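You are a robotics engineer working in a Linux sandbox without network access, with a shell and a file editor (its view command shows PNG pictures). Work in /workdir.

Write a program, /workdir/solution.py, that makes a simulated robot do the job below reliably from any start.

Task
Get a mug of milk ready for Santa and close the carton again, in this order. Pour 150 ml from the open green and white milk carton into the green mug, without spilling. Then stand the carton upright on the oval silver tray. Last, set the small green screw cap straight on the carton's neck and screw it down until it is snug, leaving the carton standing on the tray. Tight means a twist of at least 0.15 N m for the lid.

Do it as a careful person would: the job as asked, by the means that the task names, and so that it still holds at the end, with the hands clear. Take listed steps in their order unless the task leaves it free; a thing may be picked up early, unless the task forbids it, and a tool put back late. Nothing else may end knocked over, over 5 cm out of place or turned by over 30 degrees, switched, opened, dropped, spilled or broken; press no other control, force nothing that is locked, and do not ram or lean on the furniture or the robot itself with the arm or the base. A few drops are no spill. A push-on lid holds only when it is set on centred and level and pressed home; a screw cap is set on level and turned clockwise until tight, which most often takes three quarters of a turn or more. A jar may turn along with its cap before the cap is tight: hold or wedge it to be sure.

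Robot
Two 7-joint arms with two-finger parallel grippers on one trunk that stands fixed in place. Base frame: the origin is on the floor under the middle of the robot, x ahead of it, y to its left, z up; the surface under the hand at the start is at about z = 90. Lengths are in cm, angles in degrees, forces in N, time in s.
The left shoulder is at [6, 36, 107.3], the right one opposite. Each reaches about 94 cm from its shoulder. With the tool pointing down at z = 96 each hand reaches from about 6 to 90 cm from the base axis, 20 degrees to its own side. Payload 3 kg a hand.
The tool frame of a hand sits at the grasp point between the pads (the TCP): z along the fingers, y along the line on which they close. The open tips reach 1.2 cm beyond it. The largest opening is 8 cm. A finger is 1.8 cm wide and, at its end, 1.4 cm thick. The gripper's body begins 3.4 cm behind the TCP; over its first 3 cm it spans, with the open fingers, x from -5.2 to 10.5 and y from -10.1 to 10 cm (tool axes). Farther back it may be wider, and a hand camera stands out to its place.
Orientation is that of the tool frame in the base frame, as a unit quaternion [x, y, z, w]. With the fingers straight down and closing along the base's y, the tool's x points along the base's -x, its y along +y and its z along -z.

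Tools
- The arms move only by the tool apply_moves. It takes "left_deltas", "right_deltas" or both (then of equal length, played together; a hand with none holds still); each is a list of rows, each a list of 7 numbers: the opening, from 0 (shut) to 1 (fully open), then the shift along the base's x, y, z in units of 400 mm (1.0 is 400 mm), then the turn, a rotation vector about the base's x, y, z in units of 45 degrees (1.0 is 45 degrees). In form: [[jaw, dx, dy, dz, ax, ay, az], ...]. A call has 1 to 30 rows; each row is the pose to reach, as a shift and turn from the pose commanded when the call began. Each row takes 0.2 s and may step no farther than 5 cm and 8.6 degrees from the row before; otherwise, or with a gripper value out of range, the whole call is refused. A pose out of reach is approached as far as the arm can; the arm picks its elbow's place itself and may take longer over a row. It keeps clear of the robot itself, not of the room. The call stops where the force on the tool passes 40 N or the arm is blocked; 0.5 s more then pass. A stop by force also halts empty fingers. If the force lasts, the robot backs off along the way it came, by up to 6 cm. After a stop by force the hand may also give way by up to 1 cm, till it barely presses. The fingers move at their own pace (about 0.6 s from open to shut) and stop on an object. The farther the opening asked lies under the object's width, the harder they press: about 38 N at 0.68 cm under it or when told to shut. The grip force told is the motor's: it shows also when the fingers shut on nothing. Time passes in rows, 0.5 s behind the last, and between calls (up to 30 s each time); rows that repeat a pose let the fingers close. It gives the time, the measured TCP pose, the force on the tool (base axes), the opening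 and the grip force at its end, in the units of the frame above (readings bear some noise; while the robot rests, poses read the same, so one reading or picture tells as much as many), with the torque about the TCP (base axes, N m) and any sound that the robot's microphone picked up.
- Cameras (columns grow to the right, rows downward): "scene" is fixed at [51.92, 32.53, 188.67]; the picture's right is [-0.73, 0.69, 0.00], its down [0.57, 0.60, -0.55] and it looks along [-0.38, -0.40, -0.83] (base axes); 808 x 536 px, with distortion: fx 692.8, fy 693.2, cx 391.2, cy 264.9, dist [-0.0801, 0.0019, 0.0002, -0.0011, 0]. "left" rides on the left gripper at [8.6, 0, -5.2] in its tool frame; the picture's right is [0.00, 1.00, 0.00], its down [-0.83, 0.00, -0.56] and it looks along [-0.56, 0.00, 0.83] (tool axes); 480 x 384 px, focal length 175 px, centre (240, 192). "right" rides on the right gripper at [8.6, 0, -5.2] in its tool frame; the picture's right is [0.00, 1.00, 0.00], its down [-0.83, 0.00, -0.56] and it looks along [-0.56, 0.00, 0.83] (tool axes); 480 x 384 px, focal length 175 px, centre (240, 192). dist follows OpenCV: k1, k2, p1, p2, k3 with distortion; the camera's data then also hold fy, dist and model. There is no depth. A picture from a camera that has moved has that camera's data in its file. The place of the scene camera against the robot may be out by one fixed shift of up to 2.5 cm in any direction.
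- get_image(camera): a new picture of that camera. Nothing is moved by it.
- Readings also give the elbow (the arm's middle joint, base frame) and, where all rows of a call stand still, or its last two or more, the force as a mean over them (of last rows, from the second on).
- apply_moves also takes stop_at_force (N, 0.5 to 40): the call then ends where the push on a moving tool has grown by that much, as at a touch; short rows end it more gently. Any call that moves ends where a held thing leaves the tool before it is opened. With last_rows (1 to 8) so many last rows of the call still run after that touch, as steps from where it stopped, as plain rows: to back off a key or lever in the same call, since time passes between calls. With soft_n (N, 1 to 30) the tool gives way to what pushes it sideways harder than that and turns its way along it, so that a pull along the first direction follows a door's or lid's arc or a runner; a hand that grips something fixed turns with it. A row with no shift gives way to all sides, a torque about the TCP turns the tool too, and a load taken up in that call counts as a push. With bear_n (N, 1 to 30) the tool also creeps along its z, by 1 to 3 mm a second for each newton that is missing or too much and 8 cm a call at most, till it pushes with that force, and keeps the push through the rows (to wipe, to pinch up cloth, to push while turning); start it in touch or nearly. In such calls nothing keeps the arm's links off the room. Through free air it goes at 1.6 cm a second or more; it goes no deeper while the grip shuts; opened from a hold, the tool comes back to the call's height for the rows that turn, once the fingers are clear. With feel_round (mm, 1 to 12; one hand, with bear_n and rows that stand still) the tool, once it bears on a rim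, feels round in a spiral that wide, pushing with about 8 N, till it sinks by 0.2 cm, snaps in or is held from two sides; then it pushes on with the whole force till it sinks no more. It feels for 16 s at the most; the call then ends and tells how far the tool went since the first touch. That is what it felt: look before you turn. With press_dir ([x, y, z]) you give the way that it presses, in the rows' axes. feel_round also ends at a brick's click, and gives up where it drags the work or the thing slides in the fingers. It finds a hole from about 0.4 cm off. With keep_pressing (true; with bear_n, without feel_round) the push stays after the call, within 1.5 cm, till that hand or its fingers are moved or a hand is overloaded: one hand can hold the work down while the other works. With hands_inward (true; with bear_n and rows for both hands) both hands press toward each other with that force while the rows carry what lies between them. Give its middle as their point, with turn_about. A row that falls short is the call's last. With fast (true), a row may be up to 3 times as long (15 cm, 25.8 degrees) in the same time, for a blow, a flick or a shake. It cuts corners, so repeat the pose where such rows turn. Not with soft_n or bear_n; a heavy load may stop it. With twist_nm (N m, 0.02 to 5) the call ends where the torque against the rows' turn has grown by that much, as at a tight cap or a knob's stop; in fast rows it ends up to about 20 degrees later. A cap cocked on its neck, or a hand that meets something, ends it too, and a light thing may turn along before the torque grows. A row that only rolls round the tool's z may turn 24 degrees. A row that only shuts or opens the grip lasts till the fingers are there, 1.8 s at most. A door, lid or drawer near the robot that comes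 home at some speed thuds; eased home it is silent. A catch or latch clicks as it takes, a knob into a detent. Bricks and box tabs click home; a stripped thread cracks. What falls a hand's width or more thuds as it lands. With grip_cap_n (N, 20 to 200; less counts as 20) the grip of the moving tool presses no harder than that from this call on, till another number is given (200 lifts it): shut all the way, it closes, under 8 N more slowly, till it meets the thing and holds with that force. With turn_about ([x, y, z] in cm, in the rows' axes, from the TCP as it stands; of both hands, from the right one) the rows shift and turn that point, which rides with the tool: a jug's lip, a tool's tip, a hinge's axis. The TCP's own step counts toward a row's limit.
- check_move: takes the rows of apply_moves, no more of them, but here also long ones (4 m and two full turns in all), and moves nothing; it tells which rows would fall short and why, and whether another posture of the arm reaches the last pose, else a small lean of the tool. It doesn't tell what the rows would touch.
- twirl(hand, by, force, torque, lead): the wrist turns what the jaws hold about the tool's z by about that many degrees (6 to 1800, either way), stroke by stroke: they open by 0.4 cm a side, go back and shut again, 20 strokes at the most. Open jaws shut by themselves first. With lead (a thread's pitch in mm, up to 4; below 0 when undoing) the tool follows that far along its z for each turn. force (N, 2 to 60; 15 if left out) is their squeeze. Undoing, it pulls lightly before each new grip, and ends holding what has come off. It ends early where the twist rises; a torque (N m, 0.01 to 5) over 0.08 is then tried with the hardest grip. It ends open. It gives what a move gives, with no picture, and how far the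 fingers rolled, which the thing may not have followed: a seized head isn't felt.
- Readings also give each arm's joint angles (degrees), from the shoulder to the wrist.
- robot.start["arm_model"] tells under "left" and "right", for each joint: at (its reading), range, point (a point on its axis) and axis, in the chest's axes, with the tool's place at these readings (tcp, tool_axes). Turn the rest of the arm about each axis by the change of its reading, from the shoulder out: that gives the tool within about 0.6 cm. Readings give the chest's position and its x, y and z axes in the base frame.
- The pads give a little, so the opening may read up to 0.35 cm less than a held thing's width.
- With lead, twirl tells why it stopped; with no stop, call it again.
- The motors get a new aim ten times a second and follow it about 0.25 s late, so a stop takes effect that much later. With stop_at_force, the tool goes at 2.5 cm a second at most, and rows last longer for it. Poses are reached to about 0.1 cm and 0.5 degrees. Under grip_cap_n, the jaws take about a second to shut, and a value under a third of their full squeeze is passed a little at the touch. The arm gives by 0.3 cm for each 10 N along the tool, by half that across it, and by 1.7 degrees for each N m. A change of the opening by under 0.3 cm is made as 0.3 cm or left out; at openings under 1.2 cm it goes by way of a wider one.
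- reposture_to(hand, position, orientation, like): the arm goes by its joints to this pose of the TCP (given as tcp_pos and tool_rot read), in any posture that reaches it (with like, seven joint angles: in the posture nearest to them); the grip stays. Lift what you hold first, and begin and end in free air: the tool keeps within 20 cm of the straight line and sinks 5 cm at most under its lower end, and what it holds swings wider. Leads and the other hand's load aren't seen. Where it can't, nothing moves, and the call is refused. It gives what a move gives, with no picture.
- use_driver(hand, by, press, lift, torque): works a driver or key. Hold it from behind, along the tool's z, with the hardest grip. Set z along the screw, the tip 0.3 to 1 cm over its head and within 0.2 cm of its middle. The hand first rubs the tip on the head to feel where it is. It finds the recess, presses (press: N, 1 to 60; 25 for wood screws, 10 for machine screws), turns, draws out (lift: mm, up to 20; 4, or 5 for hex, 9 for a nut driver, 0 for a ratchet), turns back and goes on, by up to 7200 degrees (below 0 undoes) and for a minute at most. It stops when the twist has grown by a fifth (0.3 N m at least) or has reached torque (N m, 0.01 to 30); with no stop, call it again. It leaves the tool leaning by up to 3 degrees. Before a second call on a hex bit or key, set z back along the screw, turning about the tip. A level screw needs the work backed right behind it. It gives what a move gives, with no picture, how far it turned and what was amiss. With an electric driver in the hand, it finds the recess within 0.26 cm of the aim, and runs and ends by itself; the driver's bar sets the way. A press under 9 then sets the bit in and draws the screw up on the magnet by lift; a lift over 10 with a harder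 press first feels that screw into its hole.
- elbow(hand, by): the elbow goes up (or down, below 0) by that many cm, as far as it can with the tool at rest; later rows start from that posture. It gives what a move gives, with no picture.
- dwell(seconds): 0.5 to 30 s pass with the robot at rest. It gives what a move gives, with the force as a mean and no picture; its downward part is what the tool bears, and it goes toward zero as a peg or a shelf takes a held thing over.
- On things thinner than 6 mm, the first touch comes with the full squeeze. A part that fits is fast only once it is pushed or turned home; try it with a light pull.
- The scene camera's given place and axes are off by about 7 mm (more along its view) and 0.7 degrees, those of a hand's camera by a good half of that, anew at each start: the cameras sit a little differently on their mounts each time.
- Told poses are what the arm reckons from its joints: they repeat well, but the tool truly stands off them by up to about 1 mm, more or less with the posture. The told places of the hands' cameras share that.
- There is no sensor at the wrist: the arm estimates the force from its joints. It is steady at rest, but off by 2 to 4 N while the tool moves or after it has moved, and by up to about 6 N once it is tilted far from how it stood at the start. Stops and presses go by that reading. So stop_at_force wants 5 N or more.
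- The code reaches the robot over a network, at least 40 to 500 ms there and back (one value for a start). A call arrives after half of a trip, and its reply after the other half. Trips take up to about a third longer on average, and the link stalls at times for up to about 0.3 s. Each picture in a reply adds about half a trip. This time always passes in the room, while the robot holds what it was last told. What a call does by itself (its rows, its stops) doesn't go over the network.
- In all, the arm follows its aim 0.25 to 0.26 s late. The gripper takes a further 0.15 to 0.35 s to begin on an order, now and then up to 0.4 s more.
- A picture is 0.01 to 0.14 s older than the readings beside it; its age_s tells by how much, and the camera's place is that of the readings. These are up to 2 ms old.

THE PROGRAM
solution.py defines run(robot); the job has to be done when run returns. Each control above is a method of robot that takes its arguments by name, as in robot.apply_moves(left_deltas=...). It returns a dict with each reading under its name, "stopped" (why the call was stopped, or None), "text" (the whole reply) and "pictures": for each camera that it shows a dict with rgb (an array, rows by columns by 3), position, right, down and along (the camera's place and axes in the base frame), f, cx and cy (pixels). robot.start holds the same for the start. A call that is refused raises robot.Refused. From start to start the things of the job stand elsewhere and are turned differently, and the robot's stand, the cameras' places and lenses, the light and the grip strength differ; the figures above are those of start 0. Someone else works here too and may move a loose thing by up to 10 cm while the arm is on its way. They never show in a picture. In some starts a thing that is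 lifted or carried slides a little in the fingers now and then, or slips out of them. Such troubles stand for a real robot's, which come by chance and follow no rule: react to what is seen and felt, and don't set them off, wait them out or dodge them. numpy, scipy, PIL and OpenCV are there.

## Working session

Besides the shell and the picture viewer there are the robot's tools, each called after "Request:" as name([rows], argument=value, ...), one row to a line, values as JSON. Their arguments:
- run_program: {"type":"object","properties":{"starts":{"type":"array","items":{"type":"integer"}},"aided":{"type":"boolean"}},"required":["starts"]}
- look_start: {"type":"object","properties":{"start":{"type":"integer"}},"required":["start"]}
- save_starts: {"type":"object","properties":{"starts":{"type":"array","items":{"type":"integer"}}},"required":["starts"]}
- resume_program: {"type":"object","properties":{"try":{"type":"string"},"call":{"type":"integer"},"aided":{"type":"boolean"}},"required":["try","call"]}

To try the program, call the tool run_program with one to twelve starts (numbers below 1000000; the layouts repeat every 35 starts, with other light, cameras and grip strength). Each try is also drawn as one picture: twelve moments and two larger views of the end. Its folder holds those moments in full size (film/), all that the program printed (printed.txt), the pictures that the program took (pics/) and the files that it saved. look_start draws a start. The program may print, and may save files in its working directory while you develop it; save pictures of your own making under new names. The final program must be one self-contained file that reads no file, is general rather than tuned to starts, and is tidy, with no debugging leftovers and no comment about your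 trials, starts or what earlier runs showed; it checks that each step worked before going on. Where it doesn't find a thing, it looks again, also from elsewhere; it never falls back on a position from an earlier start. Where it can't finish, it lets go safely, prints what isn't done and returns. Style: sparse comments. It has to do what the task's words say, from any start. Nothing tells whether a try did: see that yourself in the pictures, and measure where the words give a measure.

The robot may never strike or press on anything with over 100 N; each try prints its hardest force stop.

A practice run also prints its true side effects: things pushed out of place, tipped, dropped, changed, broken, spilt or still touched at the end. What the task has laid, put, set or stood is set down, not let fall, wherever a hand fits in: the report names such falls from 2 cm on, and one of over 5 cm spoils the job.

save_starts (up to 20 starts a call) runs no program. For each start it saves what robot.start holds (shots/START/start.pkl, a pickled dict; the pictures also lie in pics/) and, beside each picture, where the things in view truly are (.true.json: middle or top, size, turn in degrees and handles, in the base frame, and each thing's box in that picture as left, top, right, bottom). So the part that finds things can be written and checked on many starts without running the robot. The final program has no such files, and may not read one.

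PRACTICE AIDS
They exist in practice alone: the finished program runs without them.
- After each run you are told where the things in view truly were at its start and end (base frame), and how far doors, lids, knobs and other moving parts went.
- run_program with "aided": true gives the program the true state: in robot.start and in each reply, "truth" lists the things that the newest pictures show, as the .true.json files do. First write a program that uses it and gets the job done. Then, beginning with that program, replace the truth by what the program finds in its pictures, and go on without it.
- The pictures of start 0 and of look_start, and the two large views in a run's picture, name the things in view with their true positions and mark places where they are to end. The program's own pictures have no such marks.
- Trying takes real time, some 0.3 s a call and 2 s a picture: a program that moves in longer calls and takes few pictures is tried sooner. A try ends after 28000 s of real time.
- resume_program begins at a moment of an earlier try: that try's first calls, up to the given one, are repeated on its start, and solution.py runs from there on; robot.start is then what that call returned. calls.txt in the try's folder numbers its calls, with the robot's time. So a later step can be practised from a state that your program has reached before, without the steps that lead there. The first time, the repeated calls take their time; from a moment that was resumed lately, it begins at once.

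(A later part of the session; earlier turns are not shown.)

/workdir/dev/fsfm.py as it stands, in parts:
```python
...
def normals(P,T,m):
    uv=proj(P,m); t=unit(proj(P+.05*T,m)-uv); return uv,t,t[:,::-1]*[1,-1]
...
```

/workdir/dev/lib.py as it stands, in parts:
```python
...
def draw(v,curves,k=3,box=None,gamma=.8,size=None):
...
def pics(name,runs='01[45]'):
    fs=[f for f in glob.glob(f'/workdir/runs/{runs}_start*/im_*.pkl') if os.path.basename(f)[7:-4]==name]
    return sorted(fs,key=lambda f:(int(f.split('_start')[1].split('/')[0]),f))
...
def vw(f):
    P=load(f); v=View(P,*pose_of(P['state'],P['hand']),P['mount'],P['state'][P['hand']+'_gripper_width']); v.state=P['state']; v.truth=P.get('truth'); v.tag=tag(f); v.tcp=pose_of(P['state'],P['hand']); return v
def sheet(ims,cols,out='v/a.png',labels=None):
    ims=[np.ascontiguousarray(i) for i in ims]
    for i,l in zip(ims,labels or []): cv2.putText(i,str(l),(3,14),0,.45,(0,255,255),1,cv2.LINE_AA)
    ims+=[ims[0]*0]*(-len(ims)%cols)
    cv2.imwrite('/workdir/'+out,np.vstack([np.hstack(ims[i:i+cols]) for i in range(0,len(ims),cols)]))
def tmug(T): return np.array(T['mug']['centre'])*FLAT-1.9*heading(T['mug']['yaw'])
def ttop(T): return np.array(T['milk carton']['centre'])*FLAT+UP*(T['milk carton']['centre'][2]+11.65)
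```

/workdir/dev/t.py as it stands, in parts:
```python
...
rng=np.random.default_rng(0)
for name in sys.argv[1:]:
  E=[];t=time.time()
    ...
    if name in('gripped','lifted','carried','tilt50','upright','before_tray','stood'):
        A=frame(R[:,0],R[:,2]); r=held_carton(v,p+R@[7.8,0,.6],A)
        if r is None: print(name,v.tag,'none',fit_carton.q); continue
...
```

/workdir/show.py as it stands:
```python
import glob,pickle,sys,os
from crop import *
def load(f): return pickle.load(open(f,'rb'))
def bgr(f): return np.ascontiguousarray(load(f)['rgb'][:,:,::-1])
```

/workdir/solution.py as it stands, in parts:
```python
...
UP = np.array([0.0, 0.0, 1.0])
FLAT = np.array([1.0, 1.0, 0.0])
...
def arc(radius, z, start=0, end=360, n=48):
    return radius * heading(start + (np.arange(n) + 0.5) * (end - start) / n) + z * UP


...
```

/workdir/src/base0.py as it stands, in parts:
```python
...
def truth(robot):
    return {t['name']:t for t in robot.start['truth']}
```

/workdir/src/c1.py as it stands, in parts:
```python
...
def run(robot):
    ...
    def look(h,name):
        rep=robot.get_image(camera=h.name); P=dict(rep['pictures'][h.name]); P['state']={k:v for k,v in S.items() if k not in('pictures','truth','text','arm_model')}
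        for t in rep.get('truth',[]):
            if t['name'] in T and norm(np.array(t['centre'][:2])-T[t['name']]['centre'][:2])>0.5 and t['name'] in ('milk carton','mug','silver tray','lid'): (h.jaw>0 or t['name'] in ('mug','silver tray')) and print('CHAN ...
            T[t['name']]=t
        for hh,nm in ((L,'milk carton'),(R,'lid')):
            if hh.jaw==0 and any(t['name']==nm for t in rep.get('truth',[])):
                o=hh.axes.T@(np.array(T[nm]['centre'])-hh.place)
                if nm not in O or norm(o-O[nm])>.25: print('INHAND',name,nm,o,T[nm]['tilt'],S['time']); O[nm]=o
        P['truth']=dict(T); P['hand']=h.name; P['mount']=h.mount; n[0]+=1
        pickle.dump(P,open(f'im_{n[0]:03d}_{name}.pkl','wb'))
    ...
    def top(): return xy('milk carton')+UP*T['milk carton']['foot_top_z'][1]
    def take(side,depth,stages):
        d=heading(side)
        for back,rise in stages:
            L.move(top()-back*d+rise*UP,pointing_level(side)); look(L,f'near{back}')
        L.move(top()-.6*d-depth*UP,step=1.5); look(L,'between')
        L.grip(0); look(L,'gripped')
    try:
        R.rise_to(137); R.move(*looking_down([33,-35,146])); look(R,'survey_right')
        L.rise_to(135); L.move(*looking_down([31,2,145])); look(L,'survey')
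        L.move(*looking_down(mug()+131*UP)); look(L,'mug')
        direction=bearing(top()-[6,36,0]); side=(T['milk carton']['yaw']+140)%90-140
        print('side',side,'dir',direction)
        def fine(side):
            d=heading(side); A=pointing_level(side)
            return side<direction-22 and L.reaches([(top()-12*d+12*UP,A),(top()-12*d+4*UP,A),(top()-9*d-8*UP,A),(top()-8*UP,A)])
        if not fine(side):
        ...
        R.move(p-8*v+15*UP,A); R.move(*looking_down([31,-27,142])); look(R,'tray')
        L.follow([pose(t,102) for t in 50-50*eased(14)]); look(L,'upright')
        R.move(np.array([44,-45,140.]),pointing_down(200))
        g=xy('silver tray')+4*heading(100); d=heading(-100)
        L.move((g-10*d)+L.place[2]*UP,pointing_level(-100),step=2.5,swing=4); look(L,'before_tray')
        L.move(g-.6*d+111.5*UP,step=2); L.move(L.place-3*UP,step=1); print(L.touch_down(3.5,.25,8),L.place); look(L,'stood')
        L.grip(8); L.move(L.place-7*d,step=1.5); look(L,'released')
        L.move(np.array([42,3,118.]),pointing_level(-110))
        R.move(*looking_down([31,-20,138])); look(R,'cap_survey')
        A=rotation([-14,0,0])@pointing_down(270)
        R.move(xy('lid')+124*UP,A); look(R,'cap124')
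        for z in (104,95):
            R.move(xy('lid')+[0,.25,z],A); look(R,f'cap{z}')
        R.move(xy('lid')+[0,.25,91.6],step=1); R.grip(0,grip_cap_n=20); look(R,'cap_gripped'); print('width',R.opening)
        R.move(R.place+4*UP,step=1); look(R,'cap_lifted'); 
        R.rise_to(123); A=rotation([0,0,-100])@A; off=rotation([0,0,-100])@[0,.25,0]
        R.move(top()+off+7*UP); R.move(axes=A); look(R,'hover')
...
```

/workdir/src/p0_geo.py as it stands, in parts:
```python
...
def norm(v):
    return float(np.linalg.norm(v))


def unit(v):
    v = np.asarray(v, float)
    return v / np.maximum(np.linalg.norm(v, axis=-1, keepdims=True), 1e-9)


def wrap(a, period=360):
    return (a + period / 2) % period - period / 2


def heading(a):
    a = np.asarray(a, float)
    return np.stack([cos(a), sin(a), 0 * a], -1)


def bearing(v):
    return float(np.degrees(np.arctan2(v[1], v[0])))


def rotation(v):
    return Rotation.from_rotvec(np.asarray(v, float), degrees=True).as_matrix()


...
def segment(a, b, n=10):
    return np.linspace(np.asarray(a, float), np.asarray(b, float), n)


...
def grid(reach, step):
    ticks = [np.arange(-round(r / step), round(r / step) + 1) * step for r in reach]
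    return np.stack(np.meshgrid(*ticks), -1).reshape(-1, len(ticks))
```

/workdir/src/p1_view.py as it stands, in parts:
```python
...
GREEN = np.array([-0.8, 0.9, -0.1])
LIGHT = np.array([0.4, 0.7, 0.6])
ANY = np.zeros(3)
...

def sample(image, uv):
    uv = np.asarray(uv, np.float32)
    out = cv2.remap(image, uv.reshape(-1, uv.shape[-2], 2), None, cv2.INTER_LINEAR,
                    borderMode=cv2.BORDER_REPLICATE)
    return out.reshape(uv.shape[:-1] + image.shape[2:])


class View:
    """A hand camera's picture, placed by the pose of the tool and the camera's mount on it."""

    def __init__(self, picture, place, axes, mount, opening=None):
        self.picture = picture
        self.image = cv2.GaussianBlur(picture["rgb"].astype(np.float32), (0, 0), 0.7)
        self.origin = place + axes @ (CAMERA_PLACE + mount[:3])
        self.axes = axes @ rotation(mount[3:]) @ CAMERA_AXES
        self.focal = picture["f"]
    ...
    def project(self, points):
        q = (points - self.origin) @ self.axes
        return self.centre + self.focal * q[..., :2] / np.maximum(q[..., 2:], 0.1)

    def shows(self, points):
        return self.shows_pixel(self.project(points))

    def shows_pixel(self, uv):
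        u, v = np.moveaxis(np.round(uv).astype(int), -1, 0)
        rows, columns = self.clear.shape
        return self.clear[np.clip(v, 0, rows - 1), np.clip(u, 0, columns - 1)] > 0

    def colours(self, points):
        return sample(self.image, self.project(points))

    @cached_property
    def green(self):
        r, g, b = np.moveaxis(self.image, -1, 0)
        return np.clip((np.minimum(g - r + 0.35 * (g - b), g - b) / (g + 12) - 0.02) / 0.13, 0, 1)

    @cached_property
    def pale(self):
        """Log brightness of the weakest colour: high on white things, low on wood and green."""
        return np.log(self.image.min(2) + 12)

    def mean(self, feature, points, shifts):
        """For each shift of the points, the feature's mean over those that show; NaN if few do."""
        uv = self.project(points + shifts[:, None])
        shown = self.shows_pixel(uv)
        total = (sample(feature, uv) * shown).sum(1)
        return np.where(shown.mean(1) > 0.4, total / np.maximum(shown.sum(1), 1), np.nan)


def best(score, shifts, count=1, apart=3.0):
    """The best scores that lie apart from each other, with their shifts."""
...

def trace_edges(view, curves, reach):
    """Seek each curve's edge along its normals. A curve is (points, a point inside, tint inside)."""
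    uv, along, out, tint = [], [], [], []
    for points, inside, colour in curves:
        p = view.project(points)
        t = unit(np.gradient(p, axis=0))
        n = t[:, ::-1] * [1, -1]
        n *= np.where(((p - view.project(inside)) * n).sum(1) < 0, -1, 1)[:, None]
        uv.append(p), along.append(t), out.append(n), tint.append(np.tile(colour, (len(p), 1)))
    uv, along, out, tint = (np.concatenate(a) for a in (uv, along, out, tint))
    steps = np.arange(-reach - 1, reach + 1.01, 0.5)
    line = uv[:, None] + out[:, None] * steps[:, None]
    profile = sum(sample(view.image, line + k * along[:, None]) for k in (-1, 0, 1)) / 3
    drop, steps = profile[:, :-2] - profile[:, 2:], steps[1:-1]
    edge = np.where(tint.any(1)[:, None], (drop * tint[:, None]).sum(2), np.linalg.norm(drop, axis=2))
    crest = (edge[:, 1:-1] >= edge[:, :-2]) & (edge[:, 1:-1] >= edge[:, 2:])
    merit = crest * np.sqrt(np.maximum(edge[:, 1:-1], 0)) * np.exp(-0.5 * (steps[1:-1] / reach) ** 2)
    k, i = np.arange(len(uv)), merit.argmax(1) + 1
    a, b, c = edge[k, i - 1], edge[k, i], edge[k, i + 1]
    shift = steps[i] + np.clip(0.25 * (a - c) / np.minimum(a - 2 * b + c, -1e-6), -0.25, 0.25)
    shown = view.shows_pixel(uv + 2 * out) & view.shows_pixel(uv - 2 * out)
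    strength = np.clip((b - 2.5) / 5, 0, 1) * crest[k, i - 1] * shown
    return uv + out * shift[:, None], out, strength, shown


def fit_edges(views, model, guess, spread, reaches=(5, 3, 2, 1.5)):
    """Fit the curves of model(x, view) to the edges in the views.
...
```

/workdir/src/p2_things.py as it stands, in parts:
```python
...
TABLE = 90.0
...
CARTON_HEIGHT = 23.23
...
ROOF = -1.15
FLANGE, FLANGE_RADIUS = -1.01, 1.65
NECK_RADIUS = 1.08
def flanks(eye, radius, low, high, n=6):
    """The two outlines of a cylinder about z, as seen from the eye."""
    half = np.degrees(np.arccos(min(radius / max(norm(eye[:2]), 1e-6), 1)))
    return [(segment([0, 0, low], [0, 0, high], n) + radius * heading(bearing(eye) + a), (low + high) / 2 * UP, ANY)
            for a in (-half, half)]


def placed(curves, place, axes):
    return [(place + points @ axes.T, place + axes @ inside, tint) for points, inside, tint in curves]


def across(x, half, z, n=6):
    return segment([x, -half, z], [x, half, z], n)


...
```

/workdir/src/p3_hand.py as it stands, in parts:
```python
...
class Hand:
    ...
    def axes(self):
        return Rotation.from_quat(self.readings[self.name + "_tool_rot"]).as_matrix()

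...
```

```bash
cd /workdir; python3 - <<'E'
s=open('src/p1_view.py').read()
a=s.index("def trace_edges"); b=s.index("    steps = np.arange(-reach - 1")
s=s[:a]+'''def outline(view, curves):
    """Pixels, tangents, outward normals and tints of curves given as (points, a point inside, tint inside)."""
    uv, along, out, tint = [], [], [], []
    for points, inside, colour in curves:
        p = view.project(points)
        t = unit(np.gradient(p, axis=0))
        n = t[:, ::-1] * [1, -1]
        n *= np.where(((p - view.project(inside)) * n).sum(1) < 0, -1, 1)[:, None]
        uv.append(p), along.append(t), out.append(n), tint.append(np.tile(colour, (len(p), 1)))
    return [np.concatenate(a) for a in (uv, along, out, tint)]


def contrast(view, feature, curves, shifts, widths):
    """For each shift of the tinted curves, how much the feature drops across them, over widths in pixels."""
    curves = [curve for curve in curves if curve[2].any()]
    _, _, out, tint = outline(view, curves)
    uv = view.project(np.concatenate([curve[0] for curve in curves]) + shifts[:, None])
    drop = sum(sample(feature, uv - w * out) - sample(feature, uv + w * out) for w in widths) / len(widths)
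    shown = view.shows_pixel(uv)
    return (drop * np.sign(tint[:, 1]) * shown).sum(1) / np.maximum(shown.sum(1), 0.7 * len(out))


def trace_edges(view, curves, reach):
    """Seek each curve's edge along its normals."""
    uv, along, out, tint = outline(view, curves)
'''+s[b:]
open('src/p1_view.py','w').write(s)
s=open('src/p2_things.py').read()
a=s.index("def across(")
s=s[:a]+'''def carton_edges(eye):
    """The edges of the carton's upper end that the eye sees."""
    near = bearing(eye)
    edges = [(arc(FLANGE_RADIUS, FLANGE, near - 110, near + 110, 20), FLANGE * UP, -GREEN)]
    if eye[2] < 1.5 * norm(eye[:2]):
        edges += flanks(eye, NECK_RADIUS, -0.55, -0.08, 5)
        rim = near + (180 if eye[2] > 0 else 0)
        edges.append((arc(NECK_RADIUS, 0, rim - 65, rim + 65, 10), -0.5 * UP, ANY))
    for quarter in range(4):
        R, flap = rotation([0, 0, 90 * quarter]), quarter % 2 == 0
        half = 3.47 if flap else 3.3
        if (eye @ R)[0] < half + 0.1 * norm(eye):
            lines = [segment([half, 1.6 * s, ROOF], [half, 3.1 * s, ROOF], 5) for s in (-1, 1)]
            inside = np.array([0, 0, ROOF - 0.3 * (eye[2] < 0.5 * norm(eye))])
        elif flap:
            lines = [segment([3.56, 2.85 * s, -1.4], [3.56, 0.28 * s, -4.0], 10) for s in (-1, 1)]
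            inside = np.array([half, 0, ROOF])
        else:
            lines = [segment([half, -2.8, -1.76], [half, 2.8, -1.76], 16)]
            inside = np.array([half, 0, ROOF])
        edges += placed([(line, inside, GREEN) for line in lines], np.zeros(3), R)
    return edges


def fit_carton(view, top, axes, reach, attitudes, spread):
    """The carton's pose near a top, with one of the attitudes, or None. Reach and spread go by the axes."""
    scale = view.focal / norm(top - view.origin)
    step = max(0.12, 1.4 / scale)
    shifts = grid(reach, step) @ axes.T
    tried = []
    for R in attitudes:
        edges = placed(carton_edges((view.origin - top) @ R), top, R)
        score = contrast(view, view.green, edges, shifts, step * scale * np.array([0.8, 2.0]))
        tried.append((*best(score, shifts)[0], R))
    fits = []
    for _, shift, R in sorted(tried, key=lambda t: -t[0])[:3]:
        edges = carton_edges((view.origin - top - shift) @ R)

        def pose(x):
            return top + shift + axes @ x[:3], axes @ rotation(x[3:]) @ axes.T @ R

        x, support, _ = fit_edges([view], lambda x, _: placed(edges, *pose(x)), np.zeros(6), spread,
                                  (max(3, 0.25 * scale), max(2.5, 0.13 * scale), 2, 1.5))
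        score = contrast(view, view.green, placed(edges, *pose(x)), np.zeros((1, 3)), (2, 3))[0]
        fits.append((score, support, pose(x)))
    score, support, found = max(fits, key=lambda f: f[0] + f[1])
    fit_carton.q = score, support
    return found if score > 0.35 and support > 0.4 else None


def standing_carton(view, top, side, reach=1.5, turns=(0, 90)):
    """The pose of the upright carton near a guess of its top and of a side's heading, or None."""
    return fit_carton(view, top, np.eye(3), (reach, reach, 0), [rotation((side + a) * UP) for a in turns],
                      (0.5, 0.5, 0.07, 0.05, 0.05, 4))


def find_carton(view, floor=TABLE):
    middle = view.origin * FLAT + (floor + CARTON_HEIGHT) * UP
    shifts = grid((25, 35, 0), 0.5)
    rings = [view.mean(view.green, middle + arc(radius, ROOF, n=12), shifts) for radius in (1.0, 2.7, 5.6)]
    for _, shift in best(rings[1] - (rings[0] + rings[2]) / 2, shifts, 3):
        found = standing_carton(view, middle + shift, 0, 0.8, range(0, 180, 6))
        if found:
            return found
    return None


def held_carton(view, top, carton, tool):
    """The pose of the carton in the fingers, which may have slid or swung from the pose given; or None."""
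    attitudes = [rotation(swing * tool[:, 1]) @ carton for swing in (0, -4, 4, -8, 8, -12, 12)]
    return fit_carton(view, top, tool, (3.6, 0, 1.0), attitudes, (0.4, 0.1, 0.4, 0.5, 2, 0.5))
'''
open('src/p2_things.py','w').write(s)
s=open('dev/t.py').read()
s=s.replace("r=held_carton(v,p+R@[7.8,0,.6],A)","q=round((T0(f)-yaw0(f))/90); r=held_carton(v,p+R@[7.8,0,.6],A@rotation([0,0,90*q]),R)")
s=s.replace("for name in sys","""def g0(f): return vw(sorted(glob.glob(os.path.dirname(f)+'/im_*_gripped.pkl'))[0])
def T0(f): return g0(f).truth['milk carton']['yaw']
def yaw0(f): return bearing(g0(f).tcp[1][:,2])
for name in sys""",1)
open('dev/t.py','w').write(s)
E
python3 dev/t.py survey above14 above4 above_after near10 near7 near6 between released gripped lifted tilt50 before_tray stood 2>&1 | cut -c1-200
```

```text
survey 18 mean [ 0.1  -0.02 -0.   -0.01  0.97  0.95] sd [0.07 0.07 0.   0.55] max [0.18 0.19 0.01 1.13] min q [0.92 0.8 ] 0.13
above14 6 mean [0.1  0.03 0.02 0.37 0.96 0.9 ] sd [0.08 0.12 0.01 0.76] max [0.19 0.22 0.02 1.58] min q [0.85 0.8 ] 0.03
above4 6 mean [0.07 0.02 0.05 0.14 0.93 0.86] sd [0.11 0.12 0.03 0.23] max [0.18 0.22 0.09 0.56] min q [0.88 0.73] 0.03
above_after 5 mean [ 0.18 -0.05  0.02  0.2   0.96  0.91] sd [0.05 0.04 0.   0.53] max [0.25 0.09 0.03 1.1 ] min q [0.92 0.84] 0.03
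near10 28 mean [ 0.05 -0.01 -0.02 -0.13  0.89  0.85] sd [0.08 0.07 0.03 0.45] max [0.23 0.22 0.11 1.16] min q [0.5  0.71] 0.03
near7 16 mean [ 0.02 -0.01 -0.01 -0.18  0.94  0.87] sd [0.08 0.06 0.03 0.42] max [0.23 0.18 0.07 1.08] min q [0.86 0.77] 0.04
near6 014s0/028 none (np.float64(0.2329958944354792), np.float64(0.4186046511627907))
near6 015s3/031 none (np.float64(0.3098325210756489), np.float64(0.6555555555555556))
near6 26 mean [ 0.04 -0.03 -0.03 -0.2   0.64  0.76] sd [0.07 0.09 0.04 0.57] max [0.16 0.26 0.12 1.29] min q [0.44 0.55] 0.03
between 014s0/029 none (np.float64(0.33904749965194875), np.float64(0.627906976744186))
between 27 mean [ 0.05  0.   -0.02 -0.12  0.61  0.67] sd [0.06 0.07 0.05 0.29] max [0.21 0.21 0.12 1.08] min q [0.46 0.49] 0.03
released 014s0/019 none (np.float64(0.24022653667877117), np.float64(0.8023255813953488))
released 015s9/018 none (np.float64(0.29906501551158726), np.float64(0.47674418604651164))
released 11 mean [-0.   -0.09 -0.03 -0.01  0.55  0.76] sd [0.09 0.09 0.05 0.69] max [0.26 0.22 0.13 1.63] min q [0.4 0.6] 0.04
gripped 28 mean [ 0.1  -0.01 -0.07 -0.07  0.61  0.68] sd [0.36 0.07 0.06 1.53] max [1.71 0.18 0.22 7.32] min q [0.37 0.55] 0.1
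lifted 16 mean [ 0.16 -0.02 -0.08 -0.33  0.72  0.7 ] sd [0.1  0.07 0.04 0.62] max [0.35 0.19 0.17 1.2 ] min q [0.57 0.56] 0.1
tilt50 16 mean [ 0.15 -0.   -0.09 -0.17  0.81  0.74] sd [0.11 0.07 0.05 0.94] max [0.33 0.1  0.16 2.88] min q [0.64 0.58] 0.1
before_tray 16 mean [ 0.17 -0.02 -0.1  -0.09  0.66  0.72] sd [0.13 0.09 0.05 1.39] max [0.39 0.26 0.21 4.51] min q [0.49 0.55] 0.11
stood 13 mean [ 0.2  -0.01 -0.09 -0.47  0.6   0.7 ] sd [0.11 0.08 0.06 0.67] max [0.34 0.18 0.2  1.29] min q [0.37 0.59] 0.09
```

```bash
cd /workdir; python3 - <<'E'
s=open('src/p2_things.py').read()
a=s.index("    attitudes = [rotation(swing")
s=s[:a]+'''    return fit_carton(view, top, tool, (3.6, 0, 0.6), [carton], (0.4, 0.1, 0.3, 0.5, 0.3, 0.5))
'''
s=s.replace("which may have slid or swung from","which may have slid from").replace("score > 0.35 and support > 0.4","score > 0.15 and support > 0.4 and score + support > 0.75")
s+='''

# ---------------------------------------------------------------- the mug, the tray and the cap

MUG_RIM, MUG_RADIUS = TABLE + 9.5, 3.85
TRAY_RIM, TRAY_HALVES = TABLE + 3.2, np.array([16.25, 10.6, 1.0])
CAP_RADIUS, CAP_HEIGHT = 1.3, 1.15


def fit_mug(view, guess, reach):
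    """The middle of the mug's rim within reach of a guess, or None."""
    guess = guess * FLAT + MUG_RIM * UP
    scale = view.focal / norm(guess - view.origin)
    shifts = grid((reach, reach, 0), max(0.12, 1.2 / scale))

    def rim(middle, _=None):
        return [(middle + arc(MUG_RADIUS, 0, n=60), middle, LIGHT)]

    rings = [(guess + arc(r, 0, n=32)) for r in (MUG_RADIUS - 0.2, MUG_RADIUS + max(0.2, 2 / scale))]
    step = [np.clip(sample(view.pale, view.project(rings[0] + s[:, None]))
                    - sample(view.pale, view.project(rings[1] + s[:, None])), -0.1, 0.5).mean(1)
            * view.shows(guess + s) for s in [shifts]][0]
    fits = []
    for score, shift in best(step, shifts, 3):
        middle, support, shown = fit_edges([view], rim, guess + shift, (0.5, 0.5, 0.02), (3, 2, 1.5))
        fits.append((score, support, shown, middle))
    score, support, shown, middle = max(fits, key=lambda f: f[0] + f[1])
    fit_mug.q = score, support, shown, [round(float(f[0] + f[1]), 2) for f in fits]
    return middle if support > 0.5 and shown > 0.5 else None


def find_handle(view, mug):
    """The heading of the mug's handle, seen from above."""
    headings = np.arange(0, 360, 3)
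    spokes = mug + heading(headings)[:, None] * np.linspace(4.8, 7.0, 8)[:, None] - 2 * UP
    green = (sample(view.green, view.project(spokes)) * view.shows(spokes)).mean(1)
    score = sum(np.roll(green, k) for k in (-1, 0, 1)) / 3 - np.maximum(np.roll(green, 8), np.roll(green, -8)) / 2
    find_handle.q = score.max()
    return float(headings[score.argmax()]) if score.max() > 0.25 else None
'''
open('src/p2_things.py','w').write(s)
E
python3 dev/t.py near6 between released gripped lifted tilt50 before_tray stood 2>&1 | cut -c1-200
cat > dev/t2.py <<'E'
from lib import *
import time
rng=np.random.default_rng(0); np.set_printoptions(precision=2)
for name in ('near10','near6','between','above4'):
    Q=[]
    for f in pics(name):
        v=vw(f); T=v.truth; top=ttop(T)
        r=standing_carton(v,top+heading(rng.uniform(0,360))*rng.uniform(3,8),T['milk carton']['yaw']); Q.append(fit_carton.q)
        if r and norm(r[0]-top)>.5: print('FALSE',name,v.tag,fit_carton.q,r[0]-top)
    print(name,np.max(Q,0),np.sum(Q,1).max())
for name,reach in (('survey',30),('mug',12),('prewatch',12),('watch',1.5)):
    E=[]; t=time.time()
    for f in pics(name):
        v=vw(f); T=v.truth; m=tmug(T)
        r=fit_mug(v,v.origin if name=='survey' else m+rng.uniform(-.6,.6,3)*reach,reach)
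        if r is None or norm((r-m)[:2])>.5: print(name,v.tag,r is not None and r-m,fit_mug.q); continue
        h=find_handle(v,r) if name in('mug','survey') else 0
        E.append([*(r-m)[:2],wrap(h-T['mug']['yaw']) if h else 0,*fit_mug.q[:3],find_handle.q,sorted(fit_mug.q[3])[-2]])
    E=np.array(E); print(name,len(E),'mean',E.mean(0),'max',abs(E).max(0),'min q',E.min(0)[3:],round((time.time()-t)/len(E),2))
E
python3 dev/t2.py | cut -c1-200
```

```text
near6 014s0/028 none (np.float64(0.23350998870382406), np.float64(0.46511627906976744))
near6 27 mean [ 0.03 -0.01 -0.03 -0.01  0.63  0.75] sd [0.07 0.09 0.04 0.6 ] max [0.15 0.25 0.11 1.25] min q [0.31 0.56] 0.04
between 014s0/029 none (np.float64(0.30140222719108517), np.float64(0.37209302325581395))
between 27 mean [ 0.05  0.   -0.02 -0.11  0.61  0.67] sd [0.06 0.07 0.05 0.3 ] max [0.21 0.21 0.12 1.11] min q [0.47 0.48] 0.04
released 015s9/018 none (np.float64(0.29148713123956416), np.float64(0.45348837209302323))
released 12 mean [-0.   -0.08 -0.02 -0.09  0.53  0.76] sd [0.09 0.09 0.05 0.73] max [0.26 0.23 0.13 1.7 ] min q [0.24 0.59] 0.03
gripped 28 mean [ 0.09  0.   -0.07 -0.03  0.61  0.65] sd [0.06 0.07 0.06 0.16] max [0.25 0.18 0.24 0.34] min q [0.4  0.45] 0.03
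lifted 16 mean [ 0.09 -0.02 -0.09 -0.01  0.71  0.67] sd [0.05 0.08 0.05 0.16] max [0.19 0.18 0.18 0.35] min q [0.55 0.5 ] 0.03
tilt50 16 mean [ 0.12  0.   -0.1  -0.03  0.78  0.68] sd [0.15 0.06 0.05 0.16] max [0.64 0.1  0.17 0.33] min q [0.63 0.52] 0.02
before_tray 16 mean [ 0.14  0.01 -0.11 -0.02  0.62  0.63] sd [0.24 0.1  0.07 0.17] max [1.04 0.26 0.3  0.39] min q [0.46 0.45] 0.02
stood 13 mean [ 0.1   0.01 -0.09 -0.04  0.6   0.65] sd [0.07 0.08 0.07 0.2 ] max [0.26 0.18 0.23 0.38] min q [0.39 0.49] 0.02
near10 [0.31 0.31] 0.5686642400516095
near6 [0.17 0.33] 0.48625969681001846
between [0.21 0.32] 0.5042512698185652
above4 [0.18 0.28] 0.41598357632514554Traceback (most recent call last):
  File "/workdir/dev/t2.py", line 15, in <module>
    r=fit_mug(v,v.origin if name=='survey' else m+rng.uniform(-.6,.6,3)*reach,reach)
  File "sol", line 389, in fit_mug
  File "sol", line 111, in sample
cv2.error: OpenCV(4.12.0) /io/opencv/modules/imgproc/src/imgwarp.cpp:1713: error: (-215:Assertion failed) dst.cols < SHRT_MAX && dst.rows < SHRT_MAX && src.cols < SHRT_MAX && src.rows < SHRT_MAX in function 'remap'
```

```bash
cd /workdir; python3 - <<'E'
s=open('src/p1_view.py').read()
a=s.index("def sample("); b=s.index("class View")
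s=s[:a]+'''def sample(image, uv):
    count = uv.size // 2
    rows = np.resize(uv.astype(np.float32), (count // 1000 + 1, 1000, 2))
    out = cv2.remap(image, rows, None, cv2.INTER_LINEAR, borderMode=cv2.BORDER_REPLICATE)
    return out.reshape((-1,) + image.shape[2:])[:count].reshape(uv.shape[:-1] + image.shape[2:])


'''+s[b:]
open('src/p1_view.py','w').write(s)
E
sed -i "s/for name in ('near10','near6','between','above4'):/for name in ():/" dev/t2.py; python3 dev/t2.py | cut -c1-200
```

```text
survey 014s3/002 [ 0.22  0.47 99.5 ] (np.float32(0.49712557), np.float64(0.5333333333333333), np.float64(1.0), [1.03, 0.86, 0.75])
survey 015s3/002 [ 0.51  0.09 99.5 ] (np.float32(0.48163998), np.float64(0.5166666666666667), np.float64(1.0), [1.0, 0.83, 0.76])
survey 16 mean [ 0.09 -0.05 -0.44  0.5   0.84  1.    0.92  0.81] max [0.28 0.3  7.   0.5  1.   1.   1.   0.95] min q [0.49 0.57 1.   0.68 0.69] 0.21
mug 18 mean [ 0.05 -0.    0.11  0.5   0.89  1.    0.95  0.62] max [0.4  0.14 3.   0.5  1.   1.   1.   0.89] min q [0.5  0.57 1.   0.8  0.37] 0.07
prewatch 16 mean [-0.12  0.06  0.    0.49  0.88  1.    1.    0.65] max [0.31 0.29 0.   0.5  1.   1.   1.   0.9 ] min q [0.47 0.58 1.   1.   0.42] 0.07
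watch 16 mean [-0.04  0.15  0.    0.47  0.96  1.    1.   -8.34] max [0.19 0.29 0.   0.5  1.   1.   1.   8.97] min q [ 0.38  0.83  1.    1.   -8.97] 0.02
```

```bash
cd /workdir; cat > dev/t3.py <<'E'
from lib import *
ims=[];lab=[]
for name,ks in (('survey',(0,1,3,8,13,17)),('mug',(0,1,3,8,13,17)),('prewatch',(0,1,3,6,11,15)),('watch',(0,1,3,6,11,15))):
  for k in ks:
    v=vw(pics(name)[k]); m=tmug(v.truth); r=fit_mug(v,m,1); r=m+99.5*UP if r is None else r
    c=v.project(r); ims.append(draw(v,[r+arc(MUG_RADIUS,0,n=16)],box=(*c,8*175/norm(r-v.origin)),size=310,gamma=1)); lab.append(name+v.tag)
sheet(ims,6,labels=lab)
E
python3 dev/t3.py
```

```text
(no output)
```

View /workdir/v/a.png

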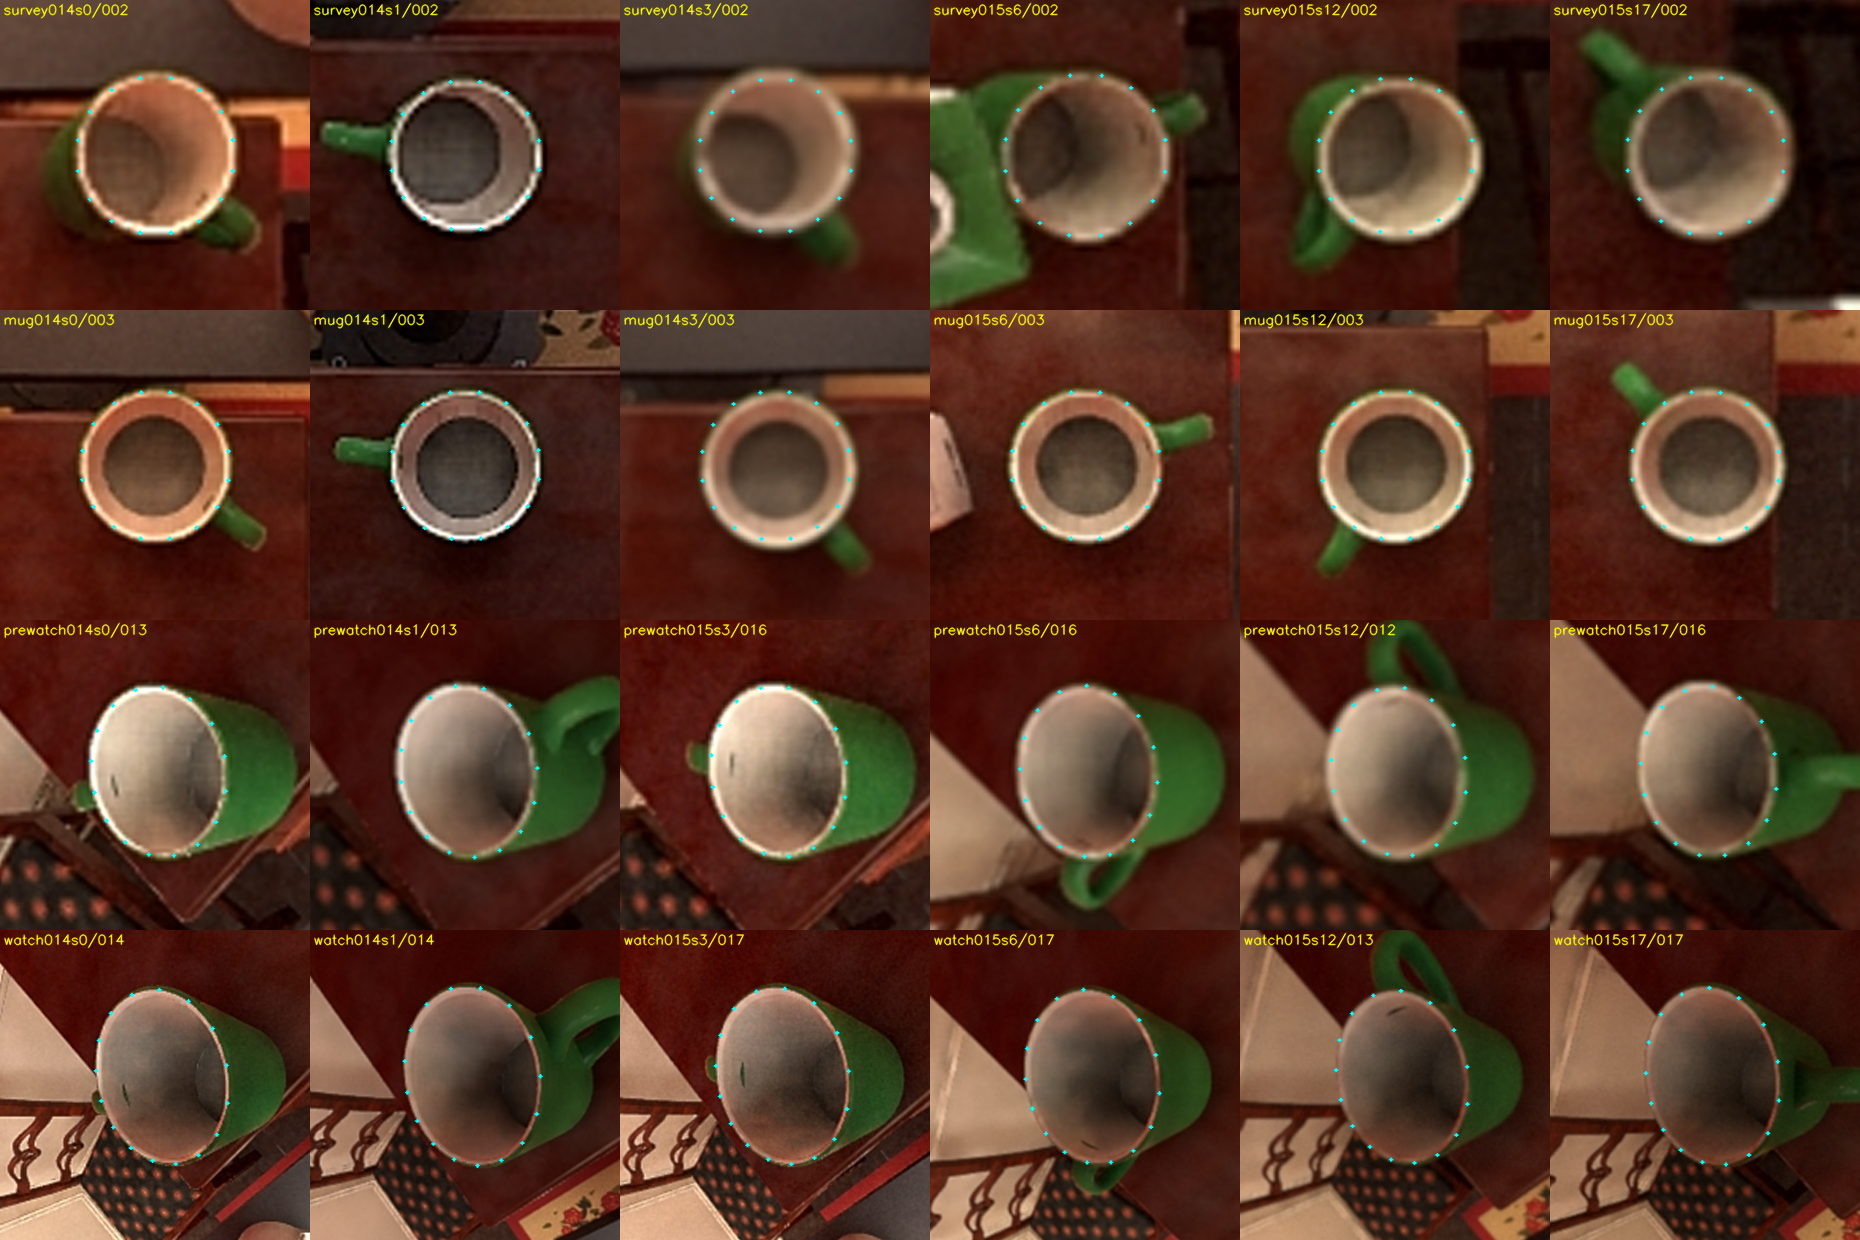

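```bash
cd /workdir; python3 - <<'E'
s=open('src/p1_view.py').read()
s=s.replace("    return (drop * np.sign(tint[:, 1]) * shown)","    return (np.tanh(2 * drop) * np.sign(tint[:, 1]) * shown)")
s=s.replace('''    @cached_property
    def pale(self):
        """Log brightness of the weakest colour: high on white things, low on wood and green."""
        return np.log(self.image.min(2) + 12)
''','''    @cached_property
    def pale(self):
        """High on white and silver things, low on red wood and on green."""
        return np.log(self.image.min(2) + 12)

    def scale_at(self, point):
        return self.focal / norm(point - self.origin)
''')
open('src/p1_view.py','w').write(s)
s=open('src/p2_things.py').read()
s=s.replace("scale = view.focal / norm(top - view.origin)","scale = view.scale_at(top)").replace("score > 0.15 and support > 0.4 and score + support > 0.75","score > 0.2 and support > 0.4 and score + support > 0.8")
a=s.index("def fit_mug")
s=s[:a]+'''def green_spokes(view, mug, radii):
    spokes = mug + heading(np.arange(0, 360, 3))[:, None] * radii[:, None] - 2 * UP
    return (sample(view.green, view.project(spokes)) * view.shows(spokes)).mean(1)


def rim_of(mug, radius=MUG_RADIUS):
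    return [(mug + arc(radius, 0, n=60), mug, LIGHT)]


def fit_mug(view, guess, reach):
    """The middle of the mug's rim within reach of a guess, or None."""
    guess = guess * FLAT + MUG_RIM * UP
    scale = view.scale_at(guess)
    shifts = grid((reach, reach, 0), max(0.12, 1.5 / scale))
    fits = []
    for score, shift in best(contrast(view, view.pale, rim_of(guess), shifts, (1.5, 3)), shifts, 3 if reach > 3 else 1):
        x, support, shown = fit_edges([view], lambda x, _: rim_of(x[:3], x[3]), [*(guess + shift), MUG_RADIUS],
                                      (0.5, 0.5, 0.02, 0.4 / scale), (3, 2, 1.5))
        outside = green_spokes(view, x[:3], np.linspace(4.5, 6.0, 4)).max()
        fit_mug.q = score, support, shown, outside
        if support > 0.6 and shown > 0.5 and outside > 0.3:
            fits.append((score + support, x[:3], fit_mug.q))
    if fits: fit_mug.q = (*max(fits, key=lambda f: f[0])[2], len(fits))
    return max(fits, key=lambda f: f[0])[1] if fits else None


def find_handle(view, mug):
    """The heading of the mug's handle as seen from above, or None."""
    green = green_spokes(view, mug, np.linspace(4.8, 7.0, 8))
    score = sum(np.roll(green, k) for k in (-1, 0, 1)) / 3 - np.maximum(np.roll(green, 8), np.roll(green, -8)) / 2
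    find_handle.q = score.max()
    return 3.0 * score.argmax() if score.max() > 0.3 else None


def oval(x):
    middle = np.array([x[0], x[1], TRAY_RIM])
    return [(middle + (arc(1, 0, n=72) * TRAY_HALVES) @ rotation([0, 0, x[2]]).T, middle, LIGHT)]


def fit_tray(view, guess, reach):
    """The middle of the tray within reach of a guess and the heading of its length, or None."""
    shifts = grid((reach, reach, 0), 0.7)
    tried = [(*best(contrast(view, view.pale, oval([*guess[:2], turn]), shifts, (3,)), shifts)[0], turn)
             for turn in range(0, 180, 10)]
    score, shift, turn = max(tried, key=lambda t: t[0])
    x, support, shown = fit_edges([view], lambda x, _: oval(x), [*(guess + shift)[:2], turn], (1, 1, 6), (4, 3, 3))
    fit_tray.q = score, support, shown
    return (np.array([x[0], x[1], TRAY_RIM]), x[2]) if score > 0.4 and support > 0.3 and shown > 0.6 else None


def cap_edges(eye):
    """The outline of the upright cap, whose frame lies in the middle of its lower rim."""
    near = bearing(eye)
    return [(arc(CAP_RADIUS, CAP_HEIGHT - 0.05, near + 90, near + 270, 14), CAP_HEIGHT * UP, GREEN),
            (arc(CAP_RADIUS + 0.05, 0.05, near - 90, near + 90, 14), np.zeros(3), GREEN)]


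def fit_cap(view, guess, reach):
    """The foot of the cap that lies at the height of the guess and within reach of it, or None."""
    scale = view.scale_at(guess)
    shifts = grid((reach, reach, 0), max(0.1, 1.2 / scale))
    middle = guess + CAP_HEIGHT / 2 * UP
    score = (view.mean(view.green, middle + arc(0.7, 0, n=8), shifts)
             - view.mean(view.green, middle + arc(2.3, 0, n=16), shifts))
    fits = []
    for _, shift in best(score, shifts, 5 if reach > 3 else 1):
        edges = cap_edges(view.origin - guess - shift)
        foot, support, shown = fit_edges([view], lambda x, _: placed(edges, x, np.eye(3)), guess + shift,
                                         (0.5, 0.5, 0.02), (max(3, 0.4 * scale), 3, 2, 1.5))
        score = contrast(view, view.green, placed(edges, foot, np.eye(3)), np.zeros((1, 3)), (1.5, 0.5 * scale))[0]
        fits.append((score, support, shown, foot))
    score, support, shown, foot = max(fits, key=lambda f: f[0] + f[1])
    fit_cap.q = score, support, shown, sorted([f[0] + f[1] for f in fits] + [0])[-2]
    return foot if score > 0.6 and support > 0.5 and shown > 0.5 else None
'''
open('src/p2_things.py','w').write(s)
E
python3 dev/t.py near6 between released gripped 2>&1 | cut -c1-200
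cat > dev/t2.py <<'E'
from lib import *
import time
rng=np.random.default_rng(0); np.set_printoptions(precision=2)
def rep(name,E,t):
    E=np.array(E); print(name,len(E),'mean',E.mean(0),'max',abs(E).max(0),'min q',E.min(0)[3:],round((time.time()-t)/len(E),2))
for name,reach in (('survey',30),('mug',12),('prewatch',12),('watch',1.5)):
    E=[]; t=time.time()
    for f in pics(name):
        v=vw(f); T=v.truth; m=tmug(T)
        r=fit_mug(v,v.origin if name=='survey' else m+rng.uniform(-.6,.6,3)*reach,reach)
        if r is None or norm((r-m)[:2])>.5: print(name,v.tag,r is not None and r-m,fit_mug.q); continue
        h=find_handle(v,r) if name in('mug','survey') else 0
        E.append([*(r-m)[:2],wrap(h-T['mug']['yaw']) if h else 0,*fit_mug.q,find_handle.q])
    rep(name,E,t)
for name,reach in (('survey_right',20),('tray',20),('before_tray',8)):
    E=[]; t=time.time()
    for f in pics(name):
        v=vw(f); T=v.truth; m=np.array(T['silver tray']['centre'])
        r=fit_tray(v,v.origin if reach>10 else m,reach)
        if r is None or norm((r[0]-m)[:2])>1: print(name,v.tag,r is not None and r[0]-m,np.array(fit_tray.q)) if reach>10 else 0; continue
        E.append([*(r[0]-m)[:2],wrap(r[1]+80,180),*fit_tray.q])
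    E and rep(name,E,t)
for name,reach in (('tray',25),('cap_survey',25),('cap124',12),('cap104',2),('cap95',1)):
    E=[]; t=time.time()
    for f in pics(name):
        v=vw(f); T=v.truth
        if 'lid' not in T: continue
        m=np.array(T['lid']['centre'])*FLAT+90*UP
        r=fit_cap(v,v.origin*FLAT+90*UP if reach>20 else m+rng.uniform(-.6,.6,3)*FLAT*reach,reach)
        if r is None or norm((r-m)[:2])>.5: print(name,v.tag,r is not None and r-m,np.array(fit_cap.q)); continue
        E.append([*(r-m),*fit_cap.q])
    rep(name,E,t)
E
python3 dev/t2.py | cut -c1-200
```

```text
near6 014s0/028 none (np.float64(0.25451481206850574), np.float64(0.5348837209302325))
near6 015s9/027 none (np.float64(0.3904184050519358), np.float64(0.3953488372093023))
near6 26 mean [ 0.03 -0.01 -0.02  0.04  0.67  0.76] sd [0.07 0.08 0.04 0.59] max [0.15 0.25 0.09 1.25] min q [0.36 0.61] 0.03
between 28 mean [ 0.05  0.   -0.02 -0.08  0.64  0.67] sd [0.06 0.07 0.05 0.32] max [0.21 0.21 0.12 1.11] min q [0.37 0.48] 0.03
released 13 mean [-0.   -0.08 -0.03 -0.16  0.56  0.75] sd [0.09 0.08 0.06 0.72] max [0.26 0.22 0.13 1.65] min q [0.27 0.59] 0.03
gripped 28 mean [ 0.09  0.   -0.07 -0.03  0.64  0.65] sd [0.06 0.07 0.06 0.16] max [0.25 0.18 0.24 0.34] min q [0.44 0.48] 0.02
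survey 18 mean [ 0.11  0.01 -0.06  0.9   1.    1.    0.95  1.    0.9 ] max [0.31 0.22 7.   0.97 1.   1.   1.   1.   1.  ] min q [0.81 0.98 1.   0.78 1.   0.68] 0.22
mug 18 mean [ 0.06  0.02 -0.39  0.96  1.    1.    1.    1.    0.95] max [0.22 0.17 2.   0.98 1.   1.   1.   1.   1.  ] min q [0.93 1.   1.   0.96 1.   0.83] 0.09
prewatch 16 mean [-0.09  0.13  0.    0.91  1.    1.    1.    1.    1.  ] max [0.3  0.34 0.   0.96 1.   1.   1.   1.   1.  ] min q [0.84 0.98 1.   1.   1.   1.  ] 0.08
watch 16 mean [-0.04  0.14  0.    0.88  0.97  1.    0.88  1.    1.  ] max [0.19 0.28 0.   0.96 1.   1.   1.   1.   1.  ] min q [0.71 0.85 1.   0.73 1.   1.  ] 0.02
survey_right 18 mean [-0.11  0.23  0.3   0.57  0.64  1.  ] max [0.24 0.39 1.29 0.71 0.74 1.  ] min q [0.51 0.53 1.  ] 0.41
tray 16 mean [-0.06  0.33  0.55  0.64  0.7   1.  ] max [0.22 0.46 1.   0.78 0.72 1.  ] min q [0.54 0.64 1.  ] 0.45
tray 16 mean [ 0.05 -0.02 -0.    0.96  0.99  1.    1.2 ] max [0.26 0.22 0.   0.96 1.   1.   1.52] min q [0.96 0.89 1.   0.9 ] 0.05
cap_survey 13 mean [ 0.03 -0.06 -0.    0.96  0.99  1.    1.09] max [0.25 0.17 0.   0.96 1.   1.   1.39] min q [0.96 0.93 1.   0.77] 0.07
cap124 13 mean [-0.03  0.09 -0.    0.96  1.    1.    0.55] max [0.1  0.18 0.   0.96 1.   1.   0.82] min q [0.96 0.96 1.   0.15] 0.03
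cap104 13 mean [-0.04 -0.01 -0.    0.94  0.9   1.    0.  ] max [0.08 0.1  0.   0.96 1.   1.   0.  ] min q [0.91 0.79 1.   0.  ] 0.01
cap95 13 mean [ 0.01 -0.07 -0.    0.88  0.64  1.    0.  ] max [0.04 0.13 0.   0.91 0.79 1.   0.  ] min q [0.78 0.54 1.   0.  ] 0.01
```

```bash
cd /workdir; cat > dev/t3.py <<'E'
from lib import *
ims=[];lab=[]
for name,ks in (('cap95',(0,1,5)),('cap_gripped',(0,1,5)),('over_r',(1,3,5,9,13,21)),('over_l',(1,3,5,9,13,21)),('seat_l',(0,1,3,6,9,11))):
  for k in ks:
    v=vw(pics(name)[k]); m=np.array(v.truth['lid']['centre'])-(.5*UP if 'over' in name or 'seat' in name else 0)
    c=v.project(m); ims.append(draw(v,[],box=(*c,2.7*175/norm(m-v.origin)),size=310,gamma=.8)); lab.append(name+v.tag)
sheet(ims,6,labels=lab)
E
python3 dev/t3.py
```

```text
(no output)
```

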